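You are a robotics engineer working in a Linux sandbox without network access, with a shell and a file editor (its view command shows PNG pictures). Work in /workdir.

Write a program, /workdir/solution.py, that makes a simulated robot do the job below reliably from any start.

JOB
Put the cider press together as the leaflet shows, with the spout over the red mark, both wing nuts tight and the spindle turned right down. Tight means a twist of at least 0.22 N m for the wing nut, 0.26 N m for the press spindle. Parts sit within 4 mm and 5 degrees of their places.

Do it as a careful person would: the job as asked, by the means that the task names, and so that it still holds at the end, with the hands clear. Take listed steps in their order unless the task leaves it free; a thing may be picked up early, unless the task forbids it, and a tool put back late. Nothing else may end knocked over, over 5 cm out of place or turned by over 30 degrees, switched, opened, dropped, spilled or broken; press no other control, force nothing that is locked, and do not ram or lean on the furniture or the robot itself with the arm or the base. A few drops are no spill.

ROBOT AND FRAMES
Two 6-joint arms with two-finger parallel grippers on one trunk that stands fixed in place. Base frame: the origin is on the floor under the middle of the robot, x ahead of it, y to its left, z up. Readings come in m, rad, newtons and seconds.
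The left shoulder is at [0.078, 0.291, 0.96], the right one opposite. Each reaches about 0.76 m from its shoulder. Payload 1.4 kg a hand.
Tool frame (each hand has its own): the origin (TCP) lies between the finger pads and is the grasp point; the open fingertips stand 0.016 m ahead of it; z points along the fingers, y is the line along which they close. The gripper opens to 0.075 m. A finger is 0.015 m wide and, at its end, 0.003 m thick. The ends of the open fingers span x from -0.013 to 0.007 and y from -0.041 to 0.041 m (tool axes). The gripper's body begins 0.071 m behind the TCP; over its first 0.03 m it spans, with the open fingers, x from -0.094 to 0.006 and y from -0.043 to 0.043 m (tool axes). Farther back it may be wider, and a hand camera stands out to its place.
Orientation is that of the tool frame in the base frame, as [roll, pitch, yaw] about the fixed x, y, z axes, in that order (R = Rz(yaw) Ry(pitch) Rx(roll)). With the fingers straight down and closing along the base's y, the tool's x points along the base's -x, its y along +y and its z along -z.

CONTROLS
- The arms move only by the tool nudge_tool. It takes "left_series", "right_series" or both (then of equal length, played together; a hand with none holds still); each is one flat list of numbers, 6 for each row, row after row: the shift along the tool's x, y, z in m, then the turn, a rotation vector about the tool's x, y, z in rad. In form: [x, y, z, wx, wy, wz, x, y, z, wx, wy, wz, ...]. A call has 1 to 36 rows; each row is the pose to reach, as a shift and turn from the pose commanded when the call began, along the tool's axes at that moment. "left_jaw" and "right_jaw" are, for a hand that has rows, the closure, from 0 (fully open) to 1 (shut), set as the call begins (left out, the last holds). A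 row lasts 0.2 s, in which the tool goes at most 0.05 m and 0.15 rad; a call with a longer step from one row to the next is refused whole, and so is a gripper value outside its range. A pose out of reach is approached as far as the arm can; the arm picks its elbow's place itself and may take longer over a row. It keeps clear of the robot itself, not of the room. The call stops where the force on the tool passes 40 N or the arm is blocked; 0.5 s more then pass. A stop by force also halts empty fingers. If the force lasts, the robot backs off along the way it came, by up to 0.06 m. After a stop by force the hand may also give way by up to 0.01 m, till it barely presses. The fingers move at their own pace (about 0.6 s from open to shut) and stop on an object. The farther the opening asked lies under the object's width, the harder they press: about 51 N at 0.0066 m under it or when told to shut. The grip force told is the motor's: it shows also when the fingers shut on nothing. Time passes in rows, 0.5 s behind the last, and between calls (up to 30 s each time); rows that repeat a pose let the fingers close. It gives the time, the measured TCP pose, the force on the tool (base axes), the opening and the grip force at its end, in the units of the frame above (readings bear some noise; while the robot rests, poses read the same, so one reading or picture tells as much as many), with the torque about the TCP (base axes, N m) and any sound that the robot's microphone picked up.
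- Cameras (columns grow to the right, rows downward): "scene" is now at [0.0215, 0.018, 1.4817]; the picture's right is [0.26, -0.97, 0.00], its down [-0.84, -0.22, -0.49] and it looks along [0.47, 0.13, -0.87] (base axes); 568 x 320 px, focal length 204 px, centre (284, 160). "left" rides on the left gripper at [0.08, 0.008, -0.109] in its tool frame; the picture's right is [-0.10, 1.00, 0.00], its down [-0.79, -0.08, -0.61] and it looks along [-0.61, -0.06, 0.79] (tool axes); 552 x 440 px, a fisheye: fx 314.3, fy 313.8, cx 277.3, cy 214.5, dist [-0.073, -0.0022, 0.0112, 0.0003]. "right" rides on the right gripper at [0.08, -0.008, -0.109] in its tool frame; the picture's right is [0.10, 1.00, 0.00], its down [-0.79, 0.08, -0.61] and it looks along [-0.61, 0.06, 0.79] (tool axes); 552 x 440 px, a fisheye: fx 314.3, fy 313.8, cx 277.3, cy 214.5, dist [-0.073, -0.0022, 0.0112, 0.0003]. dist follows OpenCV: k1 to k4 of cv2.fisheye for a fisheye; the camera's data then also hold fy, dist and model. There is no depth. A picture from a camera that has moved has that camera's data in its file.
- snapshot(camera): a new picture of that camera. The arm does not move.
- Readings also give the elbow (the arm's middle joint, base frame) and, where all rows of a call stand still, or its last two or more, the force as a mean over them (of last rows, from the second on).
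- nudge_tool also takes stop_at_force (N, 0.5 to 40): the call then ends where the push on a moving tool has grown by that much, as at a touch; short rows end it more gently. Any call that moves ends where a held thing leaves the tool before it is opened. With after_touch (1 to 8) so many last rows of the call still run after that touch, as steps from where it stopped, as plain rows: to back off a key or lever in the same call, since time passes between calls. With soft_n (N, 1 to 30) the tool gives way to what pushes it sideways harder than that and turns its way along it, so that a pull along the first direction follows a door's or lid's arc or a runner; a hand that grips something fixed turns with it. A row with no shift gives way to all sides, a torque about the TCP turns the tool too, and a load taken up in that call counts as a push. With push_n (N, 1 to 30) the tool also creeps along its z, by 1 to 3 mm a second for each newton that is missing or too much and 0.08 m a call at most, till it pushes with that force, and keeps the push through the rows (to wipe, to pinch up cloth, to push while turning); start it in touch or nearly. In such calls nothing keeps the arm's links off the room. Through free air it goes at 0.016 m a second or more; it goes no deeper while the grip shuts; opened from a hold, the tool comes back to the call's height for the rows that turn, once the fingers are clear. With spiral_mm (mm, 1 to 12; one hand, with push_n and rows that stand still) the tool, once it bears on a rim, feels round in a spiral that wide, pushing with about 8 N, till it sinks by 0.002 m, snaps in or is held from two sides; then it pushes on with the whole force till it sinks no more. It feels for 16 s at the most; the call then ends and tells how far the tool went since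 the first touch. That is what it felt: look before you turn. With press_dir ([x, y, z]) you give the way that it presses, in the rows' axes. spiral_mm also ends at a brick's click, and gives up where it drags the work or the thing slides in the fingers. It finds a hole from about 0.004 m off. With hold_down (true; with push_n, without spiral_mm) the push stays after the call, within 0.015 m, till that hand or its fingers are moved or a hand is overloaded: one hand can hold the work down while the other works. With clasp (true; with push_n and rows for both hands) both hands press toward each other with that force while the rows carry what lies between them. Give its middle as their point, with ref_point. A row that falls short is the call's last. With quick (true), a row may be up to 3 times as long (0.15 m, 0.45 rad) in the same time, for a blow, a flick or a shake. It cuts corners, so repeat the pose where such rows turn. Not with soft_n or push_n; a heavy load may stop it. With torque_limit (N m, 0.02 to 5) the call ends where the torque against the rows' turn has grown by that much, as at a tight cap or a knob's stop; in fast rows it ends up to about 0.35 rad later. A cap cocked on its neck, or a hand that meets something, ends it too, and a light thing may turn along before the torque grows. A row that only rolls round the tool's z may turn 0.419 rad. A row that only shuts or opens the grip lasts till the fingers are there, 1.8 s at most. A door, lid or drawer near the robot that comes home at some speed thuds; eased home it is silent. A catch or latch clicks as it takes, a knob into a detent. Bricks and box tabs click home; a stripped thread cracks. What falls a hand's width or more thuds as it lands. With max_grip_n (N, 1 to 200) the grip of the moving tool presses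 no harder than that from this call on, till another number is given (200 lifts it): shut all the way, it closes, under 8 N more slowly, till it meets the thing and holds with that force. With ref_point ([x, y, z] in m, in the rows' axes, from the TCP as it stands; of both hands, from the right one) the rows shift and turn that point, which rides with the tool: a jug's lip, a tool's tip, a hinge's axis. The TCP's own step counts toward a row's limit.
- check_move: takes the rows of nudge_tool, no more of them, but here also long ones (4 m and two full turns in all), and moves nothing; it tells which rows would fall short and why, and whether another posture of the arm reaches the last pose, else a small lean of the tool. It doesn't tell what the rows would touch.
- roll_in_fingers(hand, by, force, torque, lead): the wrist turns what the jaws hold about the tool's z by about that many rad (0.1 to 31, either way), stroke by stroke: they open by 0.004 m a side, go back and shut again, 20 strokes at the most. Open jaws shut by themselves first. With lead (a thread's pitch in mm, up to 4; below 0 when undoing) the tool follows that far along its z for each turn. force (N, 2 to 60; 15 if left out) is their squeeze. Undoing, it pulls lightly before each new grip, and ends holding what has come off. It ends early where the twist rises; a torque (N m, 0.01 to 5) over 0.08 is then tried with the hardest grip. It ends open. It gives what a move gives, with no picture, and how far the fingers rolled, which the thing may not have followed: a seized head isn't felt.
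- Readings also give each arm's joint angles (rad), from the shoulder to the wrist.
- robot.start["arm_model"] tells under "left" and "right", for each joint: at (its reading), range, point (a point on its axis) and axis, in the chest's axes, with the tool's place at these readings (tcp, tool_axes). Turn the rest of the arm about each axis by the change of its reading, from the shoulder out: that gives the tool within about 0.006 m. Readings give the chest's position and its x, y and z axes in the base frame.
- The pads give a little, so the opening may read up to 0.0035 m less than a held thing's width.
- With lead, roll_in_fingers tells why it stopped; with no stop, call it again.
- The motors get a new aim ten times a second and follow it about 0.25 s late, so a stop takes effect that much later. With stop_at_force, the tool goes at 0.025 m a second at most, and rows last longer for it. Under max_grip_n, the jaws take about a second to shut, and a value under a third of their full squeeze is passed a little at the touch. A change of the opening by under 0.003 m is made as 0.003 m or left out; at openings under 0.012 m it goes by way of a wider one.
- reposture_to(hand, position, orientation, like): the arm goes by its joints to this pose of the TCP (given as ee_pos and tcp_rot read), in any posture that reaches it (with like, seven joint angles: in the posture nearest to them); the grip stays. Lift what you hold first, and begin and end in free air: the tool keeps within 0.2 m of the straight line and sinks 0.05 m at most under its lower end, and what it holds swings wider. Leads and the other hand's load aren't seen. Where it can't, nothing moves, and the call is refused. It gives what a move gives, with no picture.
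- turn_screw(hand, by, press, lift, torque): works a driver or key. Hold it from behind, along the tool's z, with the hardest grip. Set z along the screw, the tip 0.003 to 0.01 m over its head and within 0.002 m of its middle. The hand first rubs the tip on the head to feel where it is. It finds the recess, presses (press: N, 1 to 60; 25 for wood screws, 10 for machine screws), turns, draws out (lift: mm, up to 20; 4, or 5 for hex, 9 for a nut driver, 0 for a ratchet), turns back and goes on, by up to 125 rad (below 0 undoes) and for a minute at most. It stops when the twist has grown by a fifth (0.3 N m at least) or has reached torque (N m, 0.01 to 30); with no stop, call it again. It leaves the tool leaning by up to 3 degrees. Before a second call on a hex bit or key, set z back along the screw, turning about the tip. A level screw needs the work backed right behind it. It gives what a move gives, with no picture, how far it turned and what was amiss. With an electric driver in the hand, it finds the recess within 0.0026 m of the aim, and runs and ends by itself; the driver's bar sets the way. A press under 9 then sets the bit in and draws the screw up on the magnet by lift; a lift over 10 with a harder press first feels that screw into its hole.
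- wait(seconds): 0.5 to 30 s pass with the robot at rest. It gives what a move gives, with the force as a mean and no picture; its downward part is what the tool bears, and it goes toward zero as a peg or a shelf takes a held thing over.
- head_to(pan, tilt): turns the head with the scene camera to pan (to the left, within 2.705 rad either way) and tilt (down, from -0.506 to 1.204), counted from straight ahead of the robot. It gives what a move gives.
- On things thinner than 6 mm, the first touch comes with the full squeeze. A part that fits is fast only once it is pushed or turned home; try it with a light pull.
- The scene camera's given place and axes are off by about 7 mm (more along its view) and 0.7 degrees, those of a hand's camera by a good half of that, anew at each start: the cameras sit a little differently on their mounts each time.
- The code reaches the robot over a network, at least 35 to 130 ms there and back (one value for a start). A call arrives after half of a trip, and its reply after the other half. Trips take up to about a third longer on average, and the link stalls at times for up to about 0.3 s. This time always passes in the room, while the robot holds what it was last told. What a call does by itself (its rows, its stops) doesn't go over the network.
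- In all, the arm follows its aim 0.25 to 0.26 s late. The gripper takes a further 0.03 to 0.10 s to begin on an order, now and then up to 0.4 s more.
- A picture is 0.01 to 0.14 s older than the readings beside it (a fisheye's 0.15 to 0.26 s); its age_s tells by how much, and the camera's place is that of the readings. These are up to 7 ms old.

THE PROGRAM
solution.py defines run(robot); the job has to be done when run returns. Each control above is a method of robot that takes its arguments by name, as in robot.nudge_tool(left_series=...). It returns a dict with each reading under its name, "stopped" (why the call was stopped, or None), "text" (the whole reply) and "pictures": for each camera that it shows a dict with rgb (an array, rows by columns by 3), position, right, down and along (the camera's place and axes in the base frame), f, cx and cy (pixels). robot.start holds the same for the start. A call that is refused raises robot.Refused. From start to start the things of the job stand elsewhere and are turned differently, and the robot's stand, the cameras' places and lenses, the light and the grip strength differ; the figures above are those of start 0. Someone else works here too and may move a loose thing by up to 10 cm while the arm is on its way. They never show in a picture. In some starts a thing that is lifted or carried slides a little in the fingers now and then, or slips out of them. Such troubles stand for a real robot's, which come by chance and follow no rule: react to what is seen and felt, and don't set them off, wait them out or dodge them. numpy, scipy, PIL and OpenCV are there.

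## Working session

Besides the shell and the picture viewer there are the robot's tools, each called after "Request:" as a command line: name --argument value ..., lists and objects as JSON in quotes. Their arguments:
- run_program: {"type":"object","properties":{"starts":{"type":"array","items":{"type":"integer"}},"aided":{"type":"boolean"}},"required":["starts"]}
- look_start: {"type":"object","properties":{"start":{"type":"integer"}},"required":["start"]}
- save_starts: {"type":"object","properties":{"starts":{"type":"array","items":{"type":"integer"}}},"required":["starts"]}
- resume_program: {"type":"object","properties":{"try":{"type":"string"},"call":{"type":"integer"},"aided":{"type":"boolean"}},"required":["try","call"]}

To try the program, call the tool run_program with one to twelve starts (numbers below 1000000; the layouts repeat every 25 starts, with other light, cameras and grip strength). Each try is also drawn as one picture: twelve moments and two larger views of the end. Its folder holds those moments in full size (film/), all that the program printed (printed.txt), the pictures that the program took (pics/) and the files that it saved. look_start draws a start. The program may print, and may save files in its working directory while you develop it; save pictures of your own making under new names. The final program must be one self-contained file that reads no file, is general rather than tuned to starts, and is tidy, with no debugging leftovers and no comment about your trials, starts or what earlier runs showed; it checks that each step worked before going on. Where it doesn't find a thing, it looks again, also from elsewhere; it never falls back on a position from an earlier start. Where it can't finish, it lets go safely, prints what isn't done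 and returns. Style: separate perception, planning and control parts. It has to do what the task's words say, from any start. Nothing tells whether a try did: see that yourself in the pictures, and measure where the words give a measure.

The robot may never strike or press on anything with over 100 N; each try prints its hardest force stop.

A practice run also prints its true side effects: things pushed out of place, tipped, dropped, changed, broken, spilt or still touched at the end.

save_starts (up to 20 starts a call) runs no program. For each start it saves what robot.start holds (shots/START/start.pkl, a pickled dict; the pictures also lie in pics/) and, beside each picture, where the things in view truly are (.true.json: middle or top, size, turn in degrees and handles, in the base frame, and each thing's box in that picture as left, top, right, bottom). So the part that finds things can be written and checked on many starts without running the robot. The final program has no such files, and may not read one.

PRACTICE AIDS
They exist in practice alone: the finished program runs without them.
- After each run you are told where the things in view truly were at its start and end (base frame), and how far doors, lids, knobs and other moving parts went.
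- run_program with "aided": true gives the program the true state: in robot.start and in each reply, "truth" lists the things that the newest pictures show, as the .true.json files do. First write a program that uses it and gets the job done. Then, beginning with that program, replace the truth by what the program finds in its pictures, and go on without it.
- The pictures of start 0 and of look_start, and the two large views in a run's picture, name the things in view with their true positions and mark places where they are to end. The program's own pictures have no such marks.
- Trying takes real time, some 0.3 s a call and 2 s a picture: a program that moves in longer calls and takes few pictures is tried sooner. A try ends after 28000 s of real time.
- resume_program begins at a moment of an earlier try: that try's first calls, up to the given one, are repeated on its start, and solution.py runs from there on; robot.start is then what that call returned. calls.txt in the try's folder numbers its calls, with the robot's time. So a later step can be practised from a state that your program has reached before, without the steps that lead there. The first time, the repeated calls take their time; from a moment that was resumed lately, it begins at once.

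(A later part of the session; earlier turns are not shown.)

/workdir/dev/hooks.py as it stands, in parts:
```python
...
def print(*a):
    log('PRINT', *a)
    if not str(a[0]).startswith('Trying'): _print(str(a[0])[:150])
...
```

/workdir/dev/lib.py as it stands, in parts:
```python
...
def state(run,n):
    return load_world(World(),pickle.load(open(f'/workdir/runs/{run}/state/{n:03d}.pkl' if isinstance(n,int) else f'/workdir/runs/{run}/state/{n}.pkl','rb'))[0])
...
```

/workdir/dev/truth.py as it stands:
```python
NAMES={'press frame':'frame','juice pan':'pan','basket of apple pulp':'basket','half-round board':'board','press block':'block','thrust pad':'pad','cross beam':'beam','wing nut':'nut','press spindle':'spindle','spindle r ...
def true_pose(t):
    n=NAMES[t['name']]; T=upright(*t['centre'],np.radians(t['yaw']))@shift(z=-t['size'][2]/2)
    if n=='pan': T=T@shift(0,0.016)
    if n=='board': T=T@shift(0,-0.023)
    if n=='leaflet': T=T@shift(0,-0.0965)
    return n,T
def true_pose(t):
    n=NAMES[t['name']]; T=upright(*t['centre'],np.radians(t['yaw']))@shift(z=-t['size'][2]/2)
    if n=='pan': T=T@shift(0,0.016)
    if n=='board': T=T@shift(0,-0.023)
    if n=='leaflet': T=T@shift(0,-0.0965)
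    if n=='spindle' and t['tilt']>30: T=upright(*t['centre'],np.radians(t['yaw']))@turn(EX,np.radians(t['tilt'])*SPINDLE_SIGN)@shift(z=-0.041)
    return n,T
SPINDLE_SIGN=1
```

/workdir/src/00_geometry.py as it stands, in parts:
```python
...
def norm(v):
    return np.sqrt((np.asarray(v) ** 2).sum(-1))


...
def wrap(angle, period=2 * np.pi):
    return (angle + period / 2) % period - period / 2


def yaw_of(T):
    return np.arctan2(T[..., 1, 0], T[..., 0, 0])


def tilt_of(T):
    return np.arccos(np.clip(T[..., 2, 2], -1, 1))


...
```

```bash
cd /workdir && cat dev/ex12.py dev/t3.py dev/hooks.py dev/full.py dev/edit.py dev/lib.py
```

```text
import numpy as np
from scipy.spatial.transform import Rotation
MODE = 'press'
def run(robot):
    R = Rotation.from_euler('xyz', robot.start['right_tcp_rot']).as_matrix(); at = np.zeros(3); rng = np.random.default_rng(1)
    f = open('log.txt', 'w', buffering=1)
    def nut():
        t = [u for u in robot.snapshot(camera='right')['truth'] if u['name'] == 'wing nut' and u['centre'][2] > 0.8]
        return (np.round((np.array(t[0]['centre']) - [0.461, 0.086, 0.957]) * 1e3).astype(int).tolist(), t[0]['tilt'], t[0]['yaw']) if t else None
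    def go(p, n=3, **k):
        nonlocal at
        d = R.T @ (np.array(p) * 1e-3 - at); at = np.array(p) * 1e-3
        return robot.nudge_tool(right_series=np.ravel([np.r_[d * min(1, (i + 1) / max(n - 1, 1)), 0, 0, 0] for i in range(n)]).tolist(), **k)
    z0 = robot.start['right_ee_pos']
    go([0, 0, 0], 1, right_jaw=0.25); print('direct', nut(), file=f)
    for i in range(40):
        r0 = go([0, 0, 1]); go([0, 0, 1], 1, right_jaw=1.0)
        o = rng.uniform(-1.5, 1.5, 2)
        go([*o, 8]); r = go([*o, 4 if MODE == 'drop' else -3]); a = nut()
        r2 = go(at * 1e3, 1, right_jaw=0.25); b = nut()
        print(i, o.round(1), ((np.array(r0['right_ee_pos']) - z0) * 1e3).round(1), ((np.array(r['right_ee_pos']) - z0) * 1e3).round(1), ((np.array(r2['right_ee_pos']) - z0) * 1e3).round(1), a, b, r2.get('sound') or '', file=f)
        if b is None or abs(b[0][2]) > 3: break
        go([0, 0, 8])
exec(open('/workdir/dev/lib.py').read())
cases=[('021_start101',[116,151,195,246,264]),('021_start114',[104,130,151,287]),('021_start116',[158,270]),('021_start108',[255,265]),('022_start105',[13,20,35,44,755,813]),('022_start111',[30,180,234,526]),('022_start115',[28,34,802]),('022_start117',[95]),('022_start118',[55,65]),('022_start119',[653]),('022_start123',[173,301])]
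def fit(W): return ' '.join(f"{b.kind[:2]}{'*'*bool(b.hand)}{b.support*100:.0f}" for b in W.known() if b.support is not None)
for run,ns in cases[int(sys.argv[1])::2]:
  for n in ns:
    w,name,dd=pickle.load(open(f'/workdir/runs/{run}/state/{n:03d}.pkl','rb')); p=run_picture(run,n)
    out=[]
    for v in range(3):
        W=state(run,n)
        if v==0 and name!='scene': p.leave_out(gripper_shape(W.openings[name]),W.mounts[name],0.0015)
        if v and name!='scene':
            s=W.blocks[name]; W.covariance[s,s]+=np.diag((0.3*Kinematics.FAULT_SPREAD)**2)
        if v==2:
            for b in W.known():
                if not b.hand and b.kind!='platform': W.loosen(b,resting(0.002,0.0015/b.shape.radius))
        W.observe(name,p,[W.bodies[i] for i in dd]); out.append(fit(W))
    print(run[2],run[-3:],n,name[0],' | '.join(out),flush=True)


# ---- dev hooks: logging, overlays, state dumps
import pickle, os, time, traceback
np.set_printoptions(precision=1, suppress=True, linewidth=200)
exec(open('/workdir/dev/truth.py').read())
LOGF = open('log.txt', 'w', buffering=1)
_print = print
def log(*a): _print(*a, file=LOGF)
def print(*a):
    log('PRINT', *a)
    if not str(a[0]).startswith('Trying'): _print(str(a[0])[:150])
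T0 = time.time()
def overlay(pic, items, scale=2):
    im = np.clip(255 * (pic.rgb[:, :, ::-1] / 255.) ** 0.75, 0, 255).astype(np.uint8)
    im = cv2.resize(im, None, fx=scale, fy=scale, interpolation=cv2.INTER_CUBIC)
    for i, (shape, M) in enumerate(items):
        o = Outline(pic, shape, M, items[:i] + items[i + 1:])
        if not len(o): continue
        px, n, off, w = o.match(M, 1.5)
        for p, ww in zip((px + 0.5) * scale - 0.5, w):
            u, v = int(round(p[0])), int(round(p[1]))
            im[max(v - 1, 0):v + 1, max(u - 1, 0):u + 1] = (0, 255, 0) if ww > 0.3 else (255, 0, 255)
    return im
SEEN = {}
class Spy:
    def __init__(s, robot, n=0): s.r = robot; s.start = robot.start; s.Refused = robot.Refused; s.n = n; s.truth = None; s.t = 0; s.verbose = False
    def __getattr__(s, name):
        def call(**k):
            r = getattr(s.r, name)(**k); s.n += 1; s.t = r.get('time', s.t)
            if name == 'snapshot': s.truth = r.get('truth'); s.last = r; SEEN.update({(t['name'], tuple(np.round(t['centre'], 2))): t for t in s.truth or [] if t['name'] in NAMES})
            side = 'left' if 'left_series' in k or k.get('hand') == 'left' else 'right'
            if name in ('nudge_tool', 'roll_in_fingers'):
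                rows = np.array(k.get(side + '_series', [0] * 6)).reshape(-1, 6)
                o = {a.replace(side + '_', ''): (round(b, 2) if isinstance(b, float) else b) for a, b in k.items() if 'series' not in a and a != 'press_dir'}
                extra = [l for l in r['text'].split('\n') if not l.startswith(('left', 'right', 'time', 'chest', 'head'))]
                log(f"#{s.n} {s.t:.0f}s {side[0]} n{len(rows)}", rows[-1, :3] * 1e3, rows[-1, 3:] / DEG, o or '', 'F', np.array(r[side + '_force']).round().astype(int), 'M', r[side + '_moment'], 'w', round(r[side + '_gripper_width'] * 1e3, 1), (r['stopped'] or '')[:60], r.get('sound') or '', [e[:80] for e in extra if not e.startswith('stopped')] or '')
            if s.verbose and name != 'snapshot': log('   TEXT', r['text'][:0], {k: v for k, v in r.items() if not k.startswith(('left_', 'right_', 'chest', 'head', 'time', 'text', 'pictures', 'truth')) and v})
            return r
        return call
os.makedirs('ov', exist_ok=True); os.makedirs('state', exist_ok=True)
SPY = None
def dump_world(W): return dict(faults={s: a.faults for s, a in W.arms.items()}, mounts=W.mounts, joints=W.joints, openings=W.openings, head=W.head_fault, cov=W.covariance.astype(np.float64), bodies=[{k: v for k, v in vars(b).items() if k != 'shape'} for b in W.bodies])
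def load_world(W, d):
    for s, a in W.arms.items(): a.faults = d['faults'][s]
    W.mounts, W.joints, W.openings, W.head_fault, W.covariance = d['mounts'], d['joints'], d['openings'], d['head'], np.pad(d['cov'], (0, len(W.covariance) - len(d['cov'])))
    for b, v in zip(W.bodies, d['bodies']): vars(b).update(v)
_observe = World.observe
def observe(W, name, picture, doubted=(), only=None):
    if only: return _observe(W, name, picture, doubted, only)
    only = doubted
    before = {b: W.place_of(b) for b in W.known()}; t = time.process_time()
    pickle.dump((dump_world(W), name, [W.bodies.index(b) for b in only or []]), open(f'state/{SPY.n:03d}.pkl', 'wb'))
    _observe(W, name, picture, only)
    log(f'  see#{SPY.n}', ' '.join(f"{b.kind[:3]}{'*' * bool(b.hand)}{b.support:.2f}" + (f"({gap(before[b], W.place_of(b))[0] * 1e3:.1f}mm,{gap(before[b], W.place_of(b))[1] / DEG:.1f})" if b.hand or gap(before[b], W.place_of(b))[0] > 0.001 else '') for b in W.known() if b.support is not None), f'{time.process_time() - t:.1f}s')
    cv2.imwrite(f'ov/{SPY.n:03d}.jpg', overlay(picture, [(b.shape, M) for b, (M, _) in W.expected(name, picture).items()])[:700], [cv2.IMWRITE_JPEG_QUALITY, 88])
World.observe = observe
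def truth_report(W, kinds):
    tr = SPY.truth or []
    for t in tr:
        if NAMES.get(t['name']) in kinds and t['tilt'] < 30:
            n, T = true_pose(t); b = min(W.all(n), key=lambda b: gap(W.place_of(b), T)[0]); F = [true_pose(u)[1] for u in tr if u['name'] == 'press frame'] or [W['frame'].pose]
            log('  TRUE', n, 'in frame', (inv(F[0]) @ T)[:3, 3] * 1e3, round(yaw_of(inv(F[0]) @ T) / DEG), 'tilt', t['tilt'], 'est', (inv(W['frame'].pose) @ W.place_of(b))[:3, 3] * 1e3, round(yaw_of(inv(W['frame'].pose) @ W.place_of(b)) / DEG))
def save(A, tag):
    pickle.dump((dump_world(A.world), {s: {k: v.usable if k == 'field' else v for k, v in vars(h).items() if k in ('aim', 'reading', 'nominal_mount', 'opening', 'force', 'moment', 'field')} for s, h in A.hands.items()}, A.world.ground, SPY.n, getattr(A, 'extra', None)), open(f'state/{tag}.pkl', 'wb'))
    log('== saved', tag, 'call', SPY.n)
def restore(robot, path):
    global SPY
    w, hands, table, n, extra = pickle.load(open(path, 'rb'))
    SPY = Spy(robot, n); SPY.start = pickle.load(open('/workdir/shots/0/start.pkl', 'rb'))
    A = Assembly(SPY); load_world(A.world, w); A.world.ground = table; A.extra = extra
    for s, h in A.hands.items():
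        h.field.usable = hands[s].pop('field', h.field.usable); vars(h).update(hands[s])
    return A
def begin(robot):
    global SPY
    SPY = Spy(robot)
    return Assembly(SPY)
def rel(A, b):
    T = inv(A.world['frame'].pose) @ A.world.place_of(b); return f"{(T[:3, 3] * 1e3).round(1)} yaw {yaw_of(T) / DEG:.0f} tilt {tilt_of(T) / DEG:.1f}"
def true_rel(A, b):
    tr = [true_pose(t) for t in SPY.truth or [] if t['name'] in NAMES]; F = [T for n, T in tr if n == 'frame'] or [A.world['frame'].pose]
    mine = [T for n, T in tr if n == b.kind]
    if not mine or b.pose is None: return ''
    T = inv(F[0]) @ min(mine, key=lambda T: gap(T, A.world.place_of(b))[0]); return f"TRUE {(T[:3, 3] * 1e3).round().astype(int)} yaw {yaw_of(T) / DEG:.0f} tilt {tilt_of(T) / DEG:.0f}"
def traced(cls, name, show):
    f = getattr(cls, name)
    def g(s, *a, **k):
        t = time.process_time()
        try: r = f(s, *a, **k)
        except Trouble as e: log(f'!! {name}: {e}'); raise
        text = show(s, r, *a)
        if text: log(f'> {name}', text, f'({time.process_time() - t:.0f}s)' if cls is not Assembly and time.process_time() - t > 1.5 else '')
        return r
    setattr(cls, name, g)
def gtext(side, g, T=np.eye(4)): return f'{side[0]} w{g.width * 1e3:.0f} lean {180 - tilt_of(T @ g.pose) / DEG:.0f}'
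traced(Planner, 'transfer', lambda s, r, b, *a: b.kind + ' ' + (gtext(r.side, r.grasp, b.pose) + f' final {r.final}' if r else 'NONE'))
traced(Planner, 'stroke', lambda s, r, b, *a: gtext(r[0], r[1]) + f' run {r[2] / DEG:.0f}')
traced(Route, 'find', lambda s, r: '')
traced(Assembly, 'line_up', lambda s, r, h, b, *a: rel(s, b))
traced(Assembly, 'enters', lambda s, r, h, b, *a: f'{r} ' + rel(s, b))
traced(Assembly, 'let_go', lambda s, r, h, b, *a: f'{b.kind} ' + rel(s, b) + ' ' + true_rel(s, b))
traced(Assembly, 'see_screw', lambda s, r, h, b, *a: rel(s, b) + ' ' + true_rel(s, b))
traced(Assembly, 'twist', lambda s, r, h, b, *a: f'{r[0] / DEG:.0f} of {a[0] / DEG:.0f} limit {a[2]} firm {r[1]}')
traced(Assembly, 'keep_at', lambda s, r, task, b: (save(s, f'fit{s.world.bodies.index(b)}'), f'{b.kind} done at {SPY.t:.0f}s real {time.time() - T0:.0f} cpu {time.process_time():.0f}')[1] if task == s.fit else '')
def htext(r, b):
    if not r: return b.kind + ' NONE'
    D = r.way[-1]; m = apply(b.pose, b.shape.middle)
    return b.kind + ' ' + gtext(r.side, r.grasp, b.pose) + f" c{r.grasp.cost:.1f} {'hop' if r.way[1, 2, 3] > 0.01 else 'drag'} {(apply(D, m) - m) * 1e3} {yaw_of(D) / DEG:.1f}"
traced(Planner, 'haul', lambda s, r, b: htext(r, b))
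traced(Planner, 'nudge', lambda s, r, b, g: htext(r, b))
traced(Planner, 'barred', lambda s, r, b: b.kind if r else '')
traced(Assembly, 'haul', lambda s, r, b, h: f'{b.kind} ' + rel(s, b) + ' ' + true_rel(s, b))
traced(Assembly, 'screw_down', lambda s, r, b: f'{r}')
def codes(W): return ''.join('.' if b.pose is None else b.kind[0].upper() if b.sure else b.kind[0] for b in W.bodies[:-1])
traced(Finder, 'search', lambda s, r, n, p: f'#{SPY.n} {n} {codes(s.world)} {(p.pose[:3, 3] * 100).round().astype(int)}')
traced(Assembly, 'survey', lambda s, r, *a: (save(s, f'survey{SPY.n}'), f'done at {SPY.t:.0f}s real {time.time() - T0:.0f} cpu {time.process_time():.0f}')[1])


def run(robot):
    try: begin(robot).build()
    except Exception: log(traceback.format_exc()); print(traceback.format_exc()[-150:])
    import resource; log('rss', resource.getrusage(0).ru_maxrss // 1024)
import re
def sub(f,a,b,n=1):
    s=open(f).read(); assert s.count(a)>=1,(f,a[:60]); assert n!=1 or s.count(a)==1,(f,a[:60],s.count(a)); open(f,'w').write(s.replace(a,b))
def between(f,a,b,new):
    s=open(f).read(); i=s.index(a); j=s.index(b,i) if b else len(s); open(f,'w').write(s[:i]+new+s[j:])
G,M,P,L,C,J=['/workdir/src/'+n for n in ('00_geometry.py','10_models.py','20_perception.py','30_planning.py','40_control.py','50_job.py')]
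"""dev helpers: loads the production sources into this namespace"""
import glob,pickle,json,time,sys,os
for _f in sorted(glob.glob('/workdir/src/[0-9]*.py')): exec(compile(open(_f).read(),_f,'exec'))
exec(open('/workdir/dev/truth.py').read())
np.set_printoptions(precision=3,suppress=True,linewidth=170)
def overlay(pic,items,scale=2,crop=None):
    im=np.clip(255*(pic.rgb[:,:,::-1]/255.)**0.75,0,255).astype(np.uint8)
    im=cv2.resize(im,None,fx=scale,fy=scale,interpolation=cv2.INTER_CUBIC)
    for i,(shape,M) in enumerate(items):
        o=Outline(pic,shape,M,items[:i]+items[i+1:])
        if not len(o): continue
        px,n,off,w=o.match(M,1.5)
        for p,ww in zip((px+0.5)*scale-0.5,w):
            u,v=int(round(p[0])),int(round(p[1]))
            im[max(v-1,0):v+1,max(u-1,0):u+1]=(0,255,0) if ww>0.3 else (255,0,255)
    if crop is not None: im=im[int(crop[1]*scale):int(crop[3]*scale),int(crop[0]*scale):int(crop[2]*scale)]
    return im
def sheet(ims,cols,name='a.png'):
    h=max(i.shape[0] for i in ims); w=max(i.shape[1] for i in ims)
    out=np.zeros((h*((len(ims)+cols-1)//cols),w*cols,3),np.uint8)
    for k,i in enumerate(ims): out[k//cols*h:k//cols*h+i.shape[0],k%cols*w:k%cols*w+i.shape[1]]=i
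    cv2.imwrite('/workdir/view/'+name,out)
def read_tool(d,side): return pose(Rotation.from_euler('xyz',d[side+'_tcp_rot']).as_matrix(),d[side+'_ee_pos'])
def start_data(s): return pickle.load(open(f'/workdir/shots/{s%25}/start.pkl','rb'))
def start_truth(s):
    T={}
    for f in glob.glob(f'/workdir/shots/{s%25}/pics/*.true.json'):
        for t in json.load(open(f))['things']: T[t['name'],tuple(t['centre'])]=t
    return list(T.values())
def layout_world(f):
    W=World()
    for t in pickle.load(open(f,'rb')):
        n,T=true_pose(t); b=[b for b in W.all(n) if b.pose is None][0]; W.put(b,T,resting(0.001,0.01))
    for s,a in W.arms.items():
        T=shift(0.22,0.5*a.sign,1.06)@turn(EZ,0.9*a.sign)@turn(EY,np.pi-0.2); W.arm_moved(s,a.ideal_joints(T)[0],OPEN)
    return W
def load_world(W, d):
    for s, a in W.arms.items(): a.faults = d['faults'][s]
    W.mounts, W.joints, W.openings, W.head_fault, W.covariance = d['mounts'], d['joints'], d['openings'], d['head'], np.pad(d['cov'], (0, len(W.covariance) - len(d['cov'])))
    for b, v in zip(W.bodies, d['bodies']): vars(b).update(v)
    return W
def state(run,n):
    return load_world(World(),pickle.load(open(f'/workdir/runs/{run}/state/{n:03d}.pkl' if isinstance(n,int) else f'/workdir/runs/{run}/state/{n}.pkl','rb'))[0])
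def run_picture(run,n):
    """the picture of the snapshot with my call number n"""
    calls=sorted(int(os.path.basename(f)[:3]) for f in glob.glob(f'/workdir/runs/{run}/ov/*.jpg'))
    files=sorted(f for f in glob.glob(f'/workdir/runs/{run}/pics/*.json') if not os.path.basename(f).startswith('000') and 'true' not in f)
    f=files[len(files)-len(calls)+calls.index(n)]
    d=json.load(open(f)); d['rgb']=cv2.imread(f[:-5]+'.png')[:,:,::-1]
    return Picture(d)
def top_view(W,title='',s=650):
    im=np.full((int(0.85*s),int(1.15*s),3),255,np.uint8)
    def px(X): return np.stack([(0.65-X[...,1])*s,(0.9-X[...,0])*s],-1)
    for b in W.known():
        for p in px(apply(W.place_of(b),b.shape.samples[:,0])): cv2.circle(im,(int(p[0]),int(p[1])),0,(0,0,200) if b.kind=='spindle' else (0,0,0))
    for a in W.arms.values():
        c=px(a.base).astype(int); cv2.circle(im,tuple(c),4,(200,0,0),-1)
        for r in (0.4,0.6): cv2.circle(im,tuple(c),int(r*s),(220,200,200),1)
    cv2.line(im,(0,int(0.74*s)),(2000,int(0.74*s)),(0,150,0)); cv2.putText(im,title,(5,20),0,0.7,(0,0,255),2)
    return im
def truth_files(): return {int(f.split('start')[1].split('/')[0])%25:f for f in sorted(glob.glob('/workdir/runs/*/truth.pkl'))}
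```

```bash
cd /workdir && cat dev/fake.py dev/p3.py par.sh dev/t4.py dev/t5.py dev/t8.py dev/e.sh dev/w.sh
```

```text
"""kinematic stand-in: perfect perception, no physics"""
exec(open('/workdir/dev/lib.py').read())
class Fake:
    Refused=RuntimeError
    def __init__(s):
        s.start=start_data(0); s.T={k:read_tool(s.start,k) for k in ('left','right')}; s.w={'left':OPEN,'right':OPEN}; s.t=0; s.n=0; s.looks=0; s.width=0
    def reply(s):
        r=dict(stopped=None,time=s.t,text='')
        for k,T in s.T.items(): r.update({k+'_ee_pos':T[:3,3],k+'_tcp_rot':Rotation.from_matrix(T[:3,:3]).as_euler('xyz'),k+'_force':[0,0,0],k+'_moment':[0,0,0],k+'_gripper_width':s.w[k]})
        return r
    def nudge_tool(s,**k):
        side='left' if 'left_series' in k else 'right'; rows=np.array(k[side+'_series']).reshape(-1,6); assert len(rows)<=36
        P=s.T[side]@from_twist(np.vstack([np.zeros(6),rows])); d,a=gap(P[:-1],P[1:]); assert d.max()<0.05 and a.max()<0.15,(d.max(),a.max())
        m=Kinematics(side).ideal_joints(P)[1].min(); assert m>-0.001,m
        s.T[side]=P[-1]; s.t+=0.2*len(rows)+0.6; s.n+=1
        if side+'_jaw' in k: s.w[side]=max(OPEN*(1-k[side+'_jaw']),s.width if k[side+'_jaw']==1 else 0)
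        return s.reply()
def fake_assembly(f):
    r=Fake(); A=Assembly(r); W=A.world
    for t in pickle.load(open(f,'rb')):
        n,T=true_pose(t); b=[b for b in W.all(n) if b.pose is None][0]; W.put(b,T,resting(0.001,0.01)); b.sure=True
    W.table()
    for side,h in A.hands.items():
        r.T[side]=h.arm.overhead(0.22,0.5*h.arm.sign,1.06); h._read(r.reply()); h.aim=h.reading; W.mounts[side]=h.nominal_mount
    def observe(*d):
        r.looks+=1
        for b in W.known(): b.support=0.8
    W.observe=observe; W.doubt=lambda *a:0; A.picture=lambda h:1
    pinch,pick,twist=A.pinch,A.pick,A.twist; A.log=[]; A.strokes=0
    def p(hand,body,grasp,*a): r.width=grasp.width; return pinch(hand,body,grasp,*a)
    def q(hand,body,grasp,*a): A.log.append(hand.side[0]+f'{180-tilt_of(body.pose@grasp.pose)/DEG:.0f}'); return pick(hand,body,grasp,*a)
    def t(hand,body,*a): A.strokes+=1; return twist(hand,body,*a)[0], W.place_of(body)[2,3]-TABLE<THREADS[body.kind].home+0.0005
    def h(body,hl):
        D=hl.way[-1]; m=apply(body.pose,body.shape.middle); A.log.append(f"H{hl.side[0]}{body.kind[:2]}w{hl.grasp.width*1e3:.0f}c{hl.grasp.cost:.1f}{'^' if hl.way[1,2,3]>0.01 else '_'}{norm(apply(D,m)-m)*100:.0f}/{yaw_of(D)/DEG:.0f} "); return haul(body,hl)
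    haul=A.haul; A.pinch,A.pick,A.twist,A.haul=p,q,t,h; W.choose=lambda n,p,b,poses,sp,base=None: W.put(b,poses[0],sp,base)
    return A
exec(open('/workdir/dev/fake.py').read())
import traceback,builtins,resource
F=truth_files(); args=sys.argv[2:]; screws='s' in args; only=[a for a in args if a.isalpha() and a!='s']
for k in ([int(a) for a in args if a.isdigit()] or sorted(F))[int(sys.argv[1])::2]:
    A=fake_assembly(F[k]); W=A.world; t=time.time(); out=[]; A.get_ready=lambda:0; A.survey=lambda *a:0
    def print(*a):
        if A.log[-1:]!=[m:='!'+a[0][14:40]] and 'together' not in a[0]: A.log.append(m)
    if not screws: A.screw_down=lambda b:True
    keep=A.keep_at
    def keep_at(task,b):
        A.log.clear(); t1=time.time(); A.strokes=0
        try:
            if only and b.kind not in only and task==A.fit: raise Trouble('skip')
            keep(task,b)
        except Exception as e:
            if not isinstance(e,Trouble): traceback.print_exc(limit=-3)
            A.log.append('X'); W.put(b,seats(W,b)[0][0],resting(0.001,0.01)); b.fitted=True
            for h in A.hands.values(): A.robot.T[h.side]=h.arm.overhead(0.22,0.5*h.arm.sign,1.06); h._read(A.robot.reply()); h.aim=h.reading
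        if (not only or b.kind in only) and task!=A.straighten: out.append((b.kind[:3] if task==A.fit else 'early')+' '+''.join(A.log)+(f'+{A.strokes}' if A.strokes>1 else '')+(f'({time.time()-t1:.0f}s)' if time.time()-t1>8 else ''))
    A.keep_at=keep_at; A.build()
    builtins.print(k,'|'.join(out),f'{time.time()-t:.0f}s sim {A.robot.t:.0f}s',flush=True)
builtins.print("rss",resource.getrusage(0).ru_maxrss//1024)
#!/bin/bash
# runs a dev script twice (arg 0 and 1) in parallel
export OMP_NUM_THREADS=1 OPENBLAS_NUM_THREADS=1; cd /workdir
timeout 570 python3 $1 0 "${@:2}" > /tmp/a0 2>&1 & timeout 570 python3 $1 1 "${@:2}" > /tmp/a1 2>&1; wait; cat /tmp/a0 /tmp/a1
exec(open('/workdir/dev/lib.py').read())
cases=[('022_start102',['survey33','fit2',68,'fit3','fit6']),('022_start111',['survey27','survey37','fit2','fit3','fit6'])][int(sys.argv[1])]
run=cases[0]
for n in cases[1]:
    W=state(run,n); W.table(); P=Planner(W); b=W['spindle']
    for s,a in W.arms.items(): W.joints[s]=a.ideal_joints(a.overhead(0.22,0.5*a.sign,1.06))[0]
    d=W['rest'].shape.distance(apply(inv(W['rest'].pose)@b.pose,b.shape.samples[:,0])).min()
    out=[]
    for side in W.arms:
        g=P.loose_grasps(side,b,-5)
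        if len(g.cost):
            ease,cost=P.judge(side, shift(z=np.array([0, 0.012, LIFT])) @ (b.pose @ g.pose)[:, None], g.opening, [])
            out.append(f"{side[0]} n{len(g.cost)} ease {ease.max():.2f} widths {np.unique(g.width)} ok {(ease>1).sum()} hauls {len(P.hauls(side,b))}")
    print(run[-3:],n,'tilt',round(tilt_of(b.pose)/DEG),'mid',apply(b.pose,b.shape.middle),'to rest',round(d*1e3,1),out,flush=True)
exec(open('/workdir/dev/lib.py').read())
run,ns=[('022_start102',['survey33','fit3']),('022_start111',['survey27','fit3'])][int(sys.argv[1])]
for n in ns:
  for drop in ([],['rest'],['leaflet'],['frame','pan','basket']):
    W=state(run,n); W.table(); P=Planner(W); b=W['spindle']
    for k in drop: W[k].pose=shift(5)@W[k].pose
    for side in ['left','right']:
        g=P.loose_grasps(side,b,-5)
        if not len(g.cost): continue
        st=shift(z=np.array([0, 0.012, LIFT])) @ (b.pose @ g.pose)[:, None]
        ease,cost=P.judge(side, st, g.opening, []); i=ease.argmax(); arm=W.arms[side]
        q,m=arm.joints(st[i]); c,r,t=arm.balls(q,g.opening[i]); need=0.0007 + 0.05 * np.maximum(norm(c - t[..., None, :3, 3]) - 0.02, 0)
        lim={o.kind:((o.shape.distance(apply(inv(o.pose),c).reshape(-1,3)).reshape(3,-1)-r)/need).min() for o in W.known()}; lim['table']=((c[...,2]-TABLE-r)/need).min(); lim['joint']=m.min()/0.06
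        print(run[-3:],n,drop,side[0],f'ease {ease[i]:.2f} w{g.width[i]*1e3:.0f} c{g.cost[i]:.1f} lean {180-tilt_of(st[i,0])/DEG:.0f}',{k:round(float(v),1) for k,v in lim.items() if v<2.5},q[0].round(2),flush=True)
exec(open('/workdir/dev/lib.py').read())
W=state('022_start123',186) if os.path.exists('/workdir/runs/022_start123/state/186.pkl') else state('022_start123',185)
b=W['block']; a=W.arms['right']; P=Planner(W)
for T in seats(W,b)[0]:
    for h in (0,0.003,0.015):
        for c in (0,CREEP):
            q,m=a.joints(shift(z=h)@T@turn(EZ,-c)@inv(b.pose)); print(h,round(c/DEG),q.round(2),round(m,3),end=' | ')
        print()
#!/bin/bash
# e.sh run : events with call numbers
awk '/^#[0-9]+/{n=substr($1,2)+0} /PRINT|!!/{print n, $0}' /workdir/runs/$1/log.txt | cut -c1-90
#!/bin/bash
# w.sh run from to : the log between two call numbers
awk -v a=$2 -v b=$3 '/^#[0-9]+/{n=substr($1,2)+0} n>=a&&n<=b' /workdir/runs/$1/log.txt | sed 's/  */ /g; s/\[ /[/g; s/ \]/]/g; s/ M \[[^]]*\]//; s/\. / /g; s/\.\]/]/g' | cut -c1-${4:-150}
```

```bash
cd /workdir && ./dev/e.sh 022_start123 | head -30; ./dev/w.sh 022_start123 180 190 130; ls runs/022_start123/state | awk -F. '$1>=180 && $1<=192' | tr '\n' ' '; sed -i 's/186/187/g; s/185/188/' dev/t8.py; python3 dev/t8.py
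```

```text
172 !! haul: the block isn't where it should be
172 PRINT Trying again: the block isn't where it should be.
186 PRINT Trying again: a pose is out of the right arm's reach.
203 PRINT Trying again: a pose is out of the right arm's reach.
221 PRINT Trying again: a pose is out of the right arm's reach.
239 PRINT Trying again: a pose is out of the right arm's reach.
740 PRINT Trying again: the spindle calls for another grasp.
997 PRINT The press is put together, and both nuts and the spindle are tight.
#180 427s r n4 [-1.8 -0.8 19.1] [-0.1 -0.2 0.4] F [-5 0 2] w 60.0 
#181 428s r n5 [-0.2 0.5 20.9] [-0.1 0 -0.1] F [-6 0 2] w 60.0 
 see#182 lea0.32 res0.71 blo0.89 spi0.34 nut0.58 nut0.54 1.0s
#183 430s r n2 [-0.6 1.7 1.4] [-0.1 0.1 -0.2] F [-6 0 2] w 60.0 
#184 431s r n2 [1.1 0.1 0.2] [0 0.2 -0.1] F [-7 0 1] w 60.0 
#185 433s r n1 [0 0 0] [0 0 0] {'jaw': 1.0} F [3 0 3] w 43.3 
#186 435s r n6 [-21 -1 -21.3] [0.1 -0.1 -0.1] F [0 -1 -3] w 43.3 
 see#187 lea0.32 res0.81 blo*0.91(0.7mm,0.3) spi0.42 nut0.65 nut0.64 0.6s
PRINT Trying again: a pose is out of the right arm's reach.
#188 439s r n12 [42.3 191.7 -52] [-5.8 -0.8 -6.8] F [3 0 -4] w 43.3 
 see#189 fra0.66 lea0.42 pan0.66 bas0.49 bea0.82 res0.68 boa0.87 blo*0.84(0.8mm,0.1) pad0.57 nut0.56 0.6s
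#190 442s r n6 [16 0.1 18.7] [0.2 -0.3 0.3] F [-3 -1 2] w 43.3 
182.pkl 187.pkl 189.pkl 0 0 [0.94 1.08 0.64 0.94 2.19 0.75] 0.207 | 0 2 [0.94 1.13 0.53 1.02 2.21 0.79] 0.096 | 
0.003 0 [0.94 1.08 0.62 0.95 2.19 0.75] 0.188 | 0.003 2 [0.94 1.14 0.51 1.04 2.21 0.79] 0.076 | 
0.015 0 [0.94 1.1  0.54 1.02 2.19 0.74] 0.104 | 0.015 2 [0.94 1.19 0.36 1.14 2.21 0.79] -0.009 | 
0 0 [ 0.71  1.37  0.24  2.21  1.06 -2.64] -5.088 | 0 2 [ 0.7   1.37  0.24  2.2   1.04 -2.61] -4.988 | 
0.003 0 [ 0.71  1.36  0.24  2.22  1.06 -2.64] -5.106 | 0.003 2 [ 0.7   1.36  0.24  2.2   1.04 -2.61] -5.007 | 
0.015 0 [ 0.71  1.35  0.24  2.23  1.06 -2.64] -5.186 | 0.015 2 [ 0.7   1.34  0.24  2.22  1.04 -2.61] -5.087 | 
```

```bash
cd /workdir && for r in 022_start113 022_start103 022_start105; do echo $r; ./dev/e.sh $r | grep PRINT | head -20; done; grep -h "let_go nut\|let_go spindle" runs/022_start105/log.txt | cut -c1-130
```

```text
022_start113
282 PRINT Trying again: the nut isn't where it should be.
480 PRINT Trying again: a pose is out of the right arm's reach.
803 PRINT The press is put together, and both nuts and the spindle are tight.
022_start103
297 PRINT Trying again: the nut isn't where it should be.
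634 PRINT Trying again: a pose is out of the left arm's reach.
783 PRINT The press is put together, and both nuts and the spindle are tight.
022_start105
663 PRINT Trying again: the frame isn't where it should be.
741 PRINT Trying again: the left hand met something.
748 PRINT Trying again: the spindle isn't where it should be.
764 PRINT Trying again: the spindle isn't where it should be.
806 PRINT Trying again: the spindle isn't where it should be.
822 PRINT Trying again: a pose is out of the left arm's reach.
832 PRINT Trying again: the spindle isn't where it should be.
984 PRINT The press is put together, and both nuts and the spindle are tight.
> let_go nut [-103.1   -0.1  208.3] yaw -81 tilt 0.6 TRUE [-102    1  207] yaw -81 tilt 0 
> let_go nut [-102.9   -0.5  206.3] yaw 125 tilt 0.3 TRUE [-102    1  207] yaw 125 tilt 0 
> let_go nut [102.1  -0.6 207.6] yaw -5 tilt 0.5 TRUE [102   0 207] yaw 177 tilt 0 
> let_go nut [101.8  -0.1 208.1] yaw -70 tilt 0.5 TRUE [102   0 207] yaw 110 tilt 0 
> let_go spindle [ -6.5 243.1   3.6] yaw -175 tilt 83.6 TRUE [ -2 243   7] yaw -175 tilt 84 
> let_go spindle [ 85.5 278.4   5. ] yaw -14 tilt 82.7 TRUE [ 86 280   7] yaw -14 tilt 84 
> let_go spindle [ 56.6 237.9   6.2] yaw 57 tilt 83.4 TRUE [ 56 238   7] yaw 57 tilt 84 
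> let_go spindle [ -2.6  -4.9 201. ] yaw -35 tilt 9.6 TRUE [  2   1 199] yaw -19 tilt 0 
> let_go spindle [-71.3 261.4   0.6] yaw 36 tilt 83.4 TRUE [-30 202   7] yaw -148 tilt 84 
> let_go spindle [ -0.9  -0.  196.4] yaw -16 tilt 0.3 TRUE [ -1   1 195] yaw 162 tilt 0 
```

```bash
cd /workdir && cat > dev/t9.py <<'E'
exec(open('/workdir/dev/lib.py').read())
for d in sorted(glob.glob('/workdir/runs/'+sys.argv[1]+'_start*')):
    run=os.path.basename(d); out=[]
    for n in (8,10,4,11,12,9):
        if not os.path.exists(f'{d}/state/fit{n}.pkl'): continue
        W=state(run,f'fit{n}'); T=inv(W['frame'].pose)@W['block'].pose
        out.append(f"{wrap(yaw_of(T),np.pi)/DEG:4.1f}/{norm(T[:2,3])*1e3:.1f}")
    print(run,' '.join(out), 'blocks laid', open(d+'/log.txt').read().count('let_go block'), 'nudges', open(d+'/log.txt').read().count('> nudge'))
E
python3 dev/t9.py 022; ./dev/w.sh 022_start113 470 482 110;  ./dev/w.sh 022_start103 628 636 110
```

```text
022_start102 -2.2/1.2 -2.3/1.6 -2.3/1.4 -0.9/1.3  0.5/3.2 blocks laid 3 nudges 0
022_start103 -2.2/1.4 -2.2/2.1 -1.9/1.9 -1.2/1.7 -0.6/2.1  0.6/1.7 blocks laid 2 nudges 0
022_start105 -2.6/0.1 -2.5/0.6 -2.3/0.9 -1.1/1.4 -1.1/1.7  1.8/1.8 blocks laid 1 nudges 0
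022_start109 -2.1/0.7 -2.0/1.3 -1.8/1.5 -0.6/1.6  1.0/1.5  2.2/1.8 blocks laid 3 nudges 0
022_start111 -2.2/0.8 -2.3/0.9 -2.1/0.8 -0.3/1.5  1.3/1.4 blocks laid 1 nudges 0
022_start113 -2.2/1.0 -2.3/1.0 -2.3/0.6 -0.9/0.6  1.3/0.5  1.5/0.1 blocks laid 1 nudges 0
022_start115 -1.8/0.2 -1.6/2.2 -1.4/1.9  0.8/1.0 blocks laid 2 nudges 0
022_start117 -2.0/1.0 -2.1/1.5 -2.0/1.3 -0.7/2.1  0.9/1.4  1.8/1.2 blocks laid 2 nudges 0
022_start118  blocks laid 0 nudges 0
022_start119 -2.2/0.5 -2.2/0.4 -2.2/0.4 -0.3/1.6  0.2/1.7  2.2/2.6 blocks laid 1 nudges 0
022_start123 -2.2/1.0 -2.1/1.1 -2.3/1.4 -0.4/1.8  1.2/1.4  2.5/1.3 blocks laid 5 nudges 0
#470 1003s r n1 [0 0 0] [0 0 0] {'jaw': 1.0} F [0 0 0] w 38.8 
#471 1004s r n6 [-15.6 -0.4 -26] [0.1 -0.1 -0.1] F [0 -1 -3] w 38.8 
 see#472 fra0.68 lea0.82 pan0.57 bas0.27 res0.75 spi0.49 nut*0.67(0.7mm,0.3) 0.9s
#473 1013s r n29 [-433.3 141.3 19.8] [2.3 -1.8 6.5] F [5 6 3] w 38.8 
 see#474 fra0.69(1.2mm,0.2) lea0.93 pan0.86(1.1mm,0.2) bas0.59(1.1mm,0.2) bea0.65(1.1mm,0.2) res0.94 boa0.53(1
#475 1016s r n5 [7.8 -1.3 9.9] [0.3 -0.2 0.4] F [7 8 3] w 38.8 
#476 1017s r n2 [0.2 0.9 -0.2] [0 -0.1 0.1] F [1 2 -1] w 38.8 
 see#477 fra0.65 lea0.93 pan0.94 bas0.56 bea0.71 res0.93 boa0.65 boa0.74 blo0.77 pad0.65 nut*0.44(1.1mm,0.2) 0
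#478 1020s r n2 [-0.2 0.5 -1.3] [0.1 0.1 0.1] F [-2 -2 -2] w 38.8 
#479 1020s r n2 [1.2 0.2 -0] [0 0.2 0] F [6 7 2] w 38.8 
#480 1022s r n2 [0 -0.1 -0.4] [-0 0.1 0] F [6 7 3] w 38.8 
 see#481 fra0.65 lea0.93 pan0.91 bas0.58 bea0.71 res0.93 boa0.62 boa0.75 blo0.76 pad0.61 nut*0.56(2.6mm,9.7) 1
!! line_up: a pose is out of the right arm's reach
PRINT Trying again: a pose is out of the right arm's reach.
#482 1031s r n28 [369.7 -271.1 -18.9] [-0.4 11.3 -4.3] F [-1 0 0] w 38.8 
 see#483 fra0.60 lea0.94 pan0.50 bas0.52 spi0.15 nut*0.63(0.7mm,1.0) 0.7s
#628 1388s l n1 [0 0 0] [0 0 0] {'jaw': 0.44} F [-4 0 -3] w 41.9 
#629 1390s l n4 [-12.4 -0.4 -17.2] [-0.1 -0.4 -0.5] F [-5 0 -4] w 41.9 
> stroke l w26 lean 45 run 140 
#630 1395s l n23 [1.9 -2.6 4.7] [-81.8 -6.6 -103.7] {'jaw': 0.44} F [0 -1 0] w 41.9 
 see#631 fra0.86 lea0.90 bea0.81 spi0.53 nut0.56 0.3s
> see_screw [0.3 -0.1 195.5] yaw -21 tilt 0.1 TRUE [0 -1 194] yaw -23 tilt 0 
#632 1398s l n9 [14 0.1 16.7] [8.6 -0.1 8.6] F [4 -4 3] w 41.9 
#633 1399s l n2 [-0.5 -0.7 -0.9] [0.2 0.1 0] F [-1 0 -1] w 41.9 
#634 1400s l n1 [0 0 0] [0 0 0] {'jaw': 1.0} F [3 -3 3] w 25.0 
!! twist: a pose is out of the left arm's reach
!! screw_down: a pose is out of the left arm's reach
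PRINT Trying again: a pose is out of the left arm's reach.
#635 1401s l n1 [0 0 0] [0 0 0] {'jaw': 0.44} F [1 -1 -1] w 41.9 
#636 1403s l n6 [1 1.8 -39.9] [-0.3 0.1 0] F [-3 4 -4] w 41.9 
> stroke l w26 lean 30 run 130 
```

```bash
cd /workdir && grep -n -B1 -A1 "let_go nut" runs/022_start105/log.txt | cut -c1-170; cat > dev/t10.py <<'E'
exec(open('/workdir/dev/lib.py').read())
for n in ('fit4','fit11','fit12'):
    W=state('022_start105',n); F=W['frame'].pose; print(F[:3,3], tilt_of(F)/DEG, F[2,:2]*102)
E
python3 dev/t10.py; for s in 102 103 109 111 113 115 117 119 123; do echo -n "$s:$(grep -c 'let_go nut' runs/022_start$s/log.txt) "; done; grep -h "let_go nut" runs/02[12]*/log.txt | awk '{print}' | grep -E " 20[0-9]\." | sed 's/.*\[\(.*\)\] yaw.*tilt \(.*\) TRUE.*/\1 \2/' | awk '{printf "%s/%s ", $3,$4}'
```

```text
380-  see#317 fra0.56 lea0.81 pan0.52 bas0.46 bea0.61 res0.81 boa0.55 blo0.64 spi0.52 nut0.60(3.1mm,0.8) 1.0s
381:> let_go nut [-103.1   -0.1  208.3] yaw -81 tilt 0.6 TRUE [-102    1  207] yaw -81 tilt 0 
382-> transfer nut l w40 lean 15 final True 
--
406-  see#339 fra0.54 pan0.73 bea0.85 nut0.69(1.1mm,0.1) nut0.55 1.4s
407:> let_go nut [-102.9   -0.5  206.3] yaw 125 tilt 0.3 TRUE [-102    1  207] yaw 125 tilt 0 
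408-> stroke l w40 lean 5 run 190 
--
558-  see#448 fra0.67(1.6mm,0.1) lea0.63 pan0.70(1.9mm,0.1) bas0.61(2.0mm,0.2) bea0.78(1.9mm,0.2) res0.88 boa0.70(2.6mm,0.3) boa0.58 blo0.76(1.7mm,0.4) pad0.78(1.2mm,0.2)
559:> let_go nut [102.1  -0.6 207.6] yaw -5 tilt 0.5 TRUE [102   0 207] yaw 177 tilt 0 
560-> transfer nut l w18 lean 22 final True 
--
583-  see#469 fra0.61 lea0.82 pan0.72 bas0.55 bea0.83 res0.84 boa0.70 boa0.69 blo0.66 spi0.55 pad0.75 nut0.63(2.5mm,1.2) 1.4s
584:> let_go nut [101.8  -0.1 208.1] yaw -70 tilt 0.5 TRUE [102   0 207] yaw 110 tilt 0 
585-> stroke l w40 lean 35 run 110 
[0.353 0.097 0.74 ] 0.5609639376074115 [-0.965  0.256]
[0.355 0.098 0.74 ] 0.3653189296799599 [-0.61  -0.225]
[0.353 0.1   0.741] 1.2317457935735927 [-1.859  1.163]
102:2 103:2 109:2 111:3 113:3 115:1 117:3 119:3 123:3 206.4/0.2 207./0.2 207.1/0.3 207.3/0.2 206.7/0.1 206.9/0.1 206.5/0.1 206.5/0.1 207.2/0.2 207./0.2 207.3/0.2 207.7/0.2 207.2/0.1 205.8/0.3 206.6/0.2 207.2/0.1 207.2/0.1 206.7/0.2 206.9/0.1 207.1/0.1 207.2/0.1 208.2/0.3 207.4/0.2 207.7/0.2 208.3/0.6 206.3/0.3 207.6/0.5 208.1/0.5 207.1/0.1 207.5/0.1 207.4/0.1 207.7/0.1 207.5/0.3 207.5/0.4 208./0.2 207.8/0.3 207.8/0.2 207.9/0.3 207.9/0.1 208./0.1 207.1/0.2 
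```

```bash
cd /workdir && cat > dev/t10.py <<'E'
exec(open('/workdir/dev/lib.py').read())
for d in sorted(glob.glob('/workdir/runs/'+sys.argv[1]+'_start*')):
    run=os.path.basename(d); out=[]
    for n in (2,8,4,11,12,9):
        if not os.path.exists(f'{d}/state/fit{n}.pkl'): continue
        W=state(run,f'fit{n}'); T=W['frame'].pose; c=W.covariance[W['frame'].block,W['frame'].block]
        out.append(f"{tilt_of(T)/DEG:.2f}({np.sqrt(c[3,3])/DEG:.2f})/{(T[2,3]-TABLE)*1e3:4.1f}")
    print(run,' '.join(out))
E
python3 dev/t10.py 022
```

```text
022_start102 0.25(0.08)/ 0.0 0.12(0.07)/ 0.1 0.18(0.07)/ 0.1 0.23(0.10)/-0.2 0.40(0.10)/-0.1
022_start103 0.14(0.08)/-0.0 0.15(0.07)/-0.0 0.16(0.08)/ 0.1 0.36(0.10)/ 0.3 0.17(0.11)/ 0.2 0.20(0.10)/ 0.3
022_start105 0.09(0.09)/ 0.3 0.40(0.07)/ 0.3 0.56(0.08)/ 0.4 0.37(0.10)/ 0.2 1.23(0.12)/ 0.7 0.34(0.12)/ 0.5
022_start109 0.09(0.09)/ 0.1 0.17(0.07)/ 0.3 0.09(0.08)/ 0.1 0.08(0.11)/ 0.1 0.20(0.10)/-0.1 0.17(0.10)/-0.2
022_start111 0.15(0.08)/-0.6 0.08(0.07)/-0.3 0.11(0.07)/-0.1 0.25(0.10)/-0.1 0.10(0.10)/ 0.2
022_start113 0.11(0.08)/ 0.1 0.18(0.08)/ 0.2 0.26(0.07)/ 0.1 0.25(0.13)/-0.4 0.22(0.11)/-0.5 0.27(0.10)/-0.4
022_start115 0.12(0.10)/-0.2 0.13(0.07)/-0.0 0.22(0.08)/ 0.2 0.29(0.11)/ 0.5
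022_start117 0.05(0.08)/-0.2 0.12(0.07)/-0.2 0.23(0.08)/-0.2 0.30(0.10)/-0.3 0.27(0.10)/-0.6 0.29(0.11)/-0.2
022_start118 0.08(0.09)/ 0.1
022_start119 0.07(0.08)/ 0.1 0.22(0.07)/ 0.3 0.26(0.08)/ 0.3 0.22(0.11)/ 0.0 0.45(0.12)/ 0.0 0.26(0.11)/-0.1
022_start123 0.05(0.08)/-0.2 0.05(0.07)/-0.1 0.12(0.07)/ 0.1 0.30(0.10)/ 0.2 0.15(0.10)/-0.4 0.11(0.10)/ 0.1
```

```bash
cd /workdir && cat > dev/t11.py <<'E'
import re,glob,numpy as np
for f in sorted(glob.glob('/workdir/runs/022*/log.txt')):
    n=a=b=c=0
    for l in open(f):
        if 'see#' in l:
            s=[(k,float(v)) for k,v in re.findall(r' ([a-z]{3})\*?(\d\.\d\d)',l)]
            if not s: continue
            v=np.array([x for k,x in s]); u=np.array([x for k,x in s if k!='lea'] or [1]); n+=1
            a+=v.min()<0.33 or v.mean()<0.55; b+=u.min()<0.33 or u.mean()<0.55; c+=u.mean()<0.55
    print(f[-11:-8],n,a,b,c,end=' | ')
E
python3 dev/t11.py
```

```text
102 161 5 6 2 | 103 168 27 22 9 | 105 247 81 90 55 | 109 170 22 25 14 | 111 158 91 91 24 | 113 175 12 15 11 | 115 484 138 138 32 | 117 170 22 16 8 | 118 310 50 37 21 | 119 179 45 39 23 | 123 218 50 34 5 | 
```

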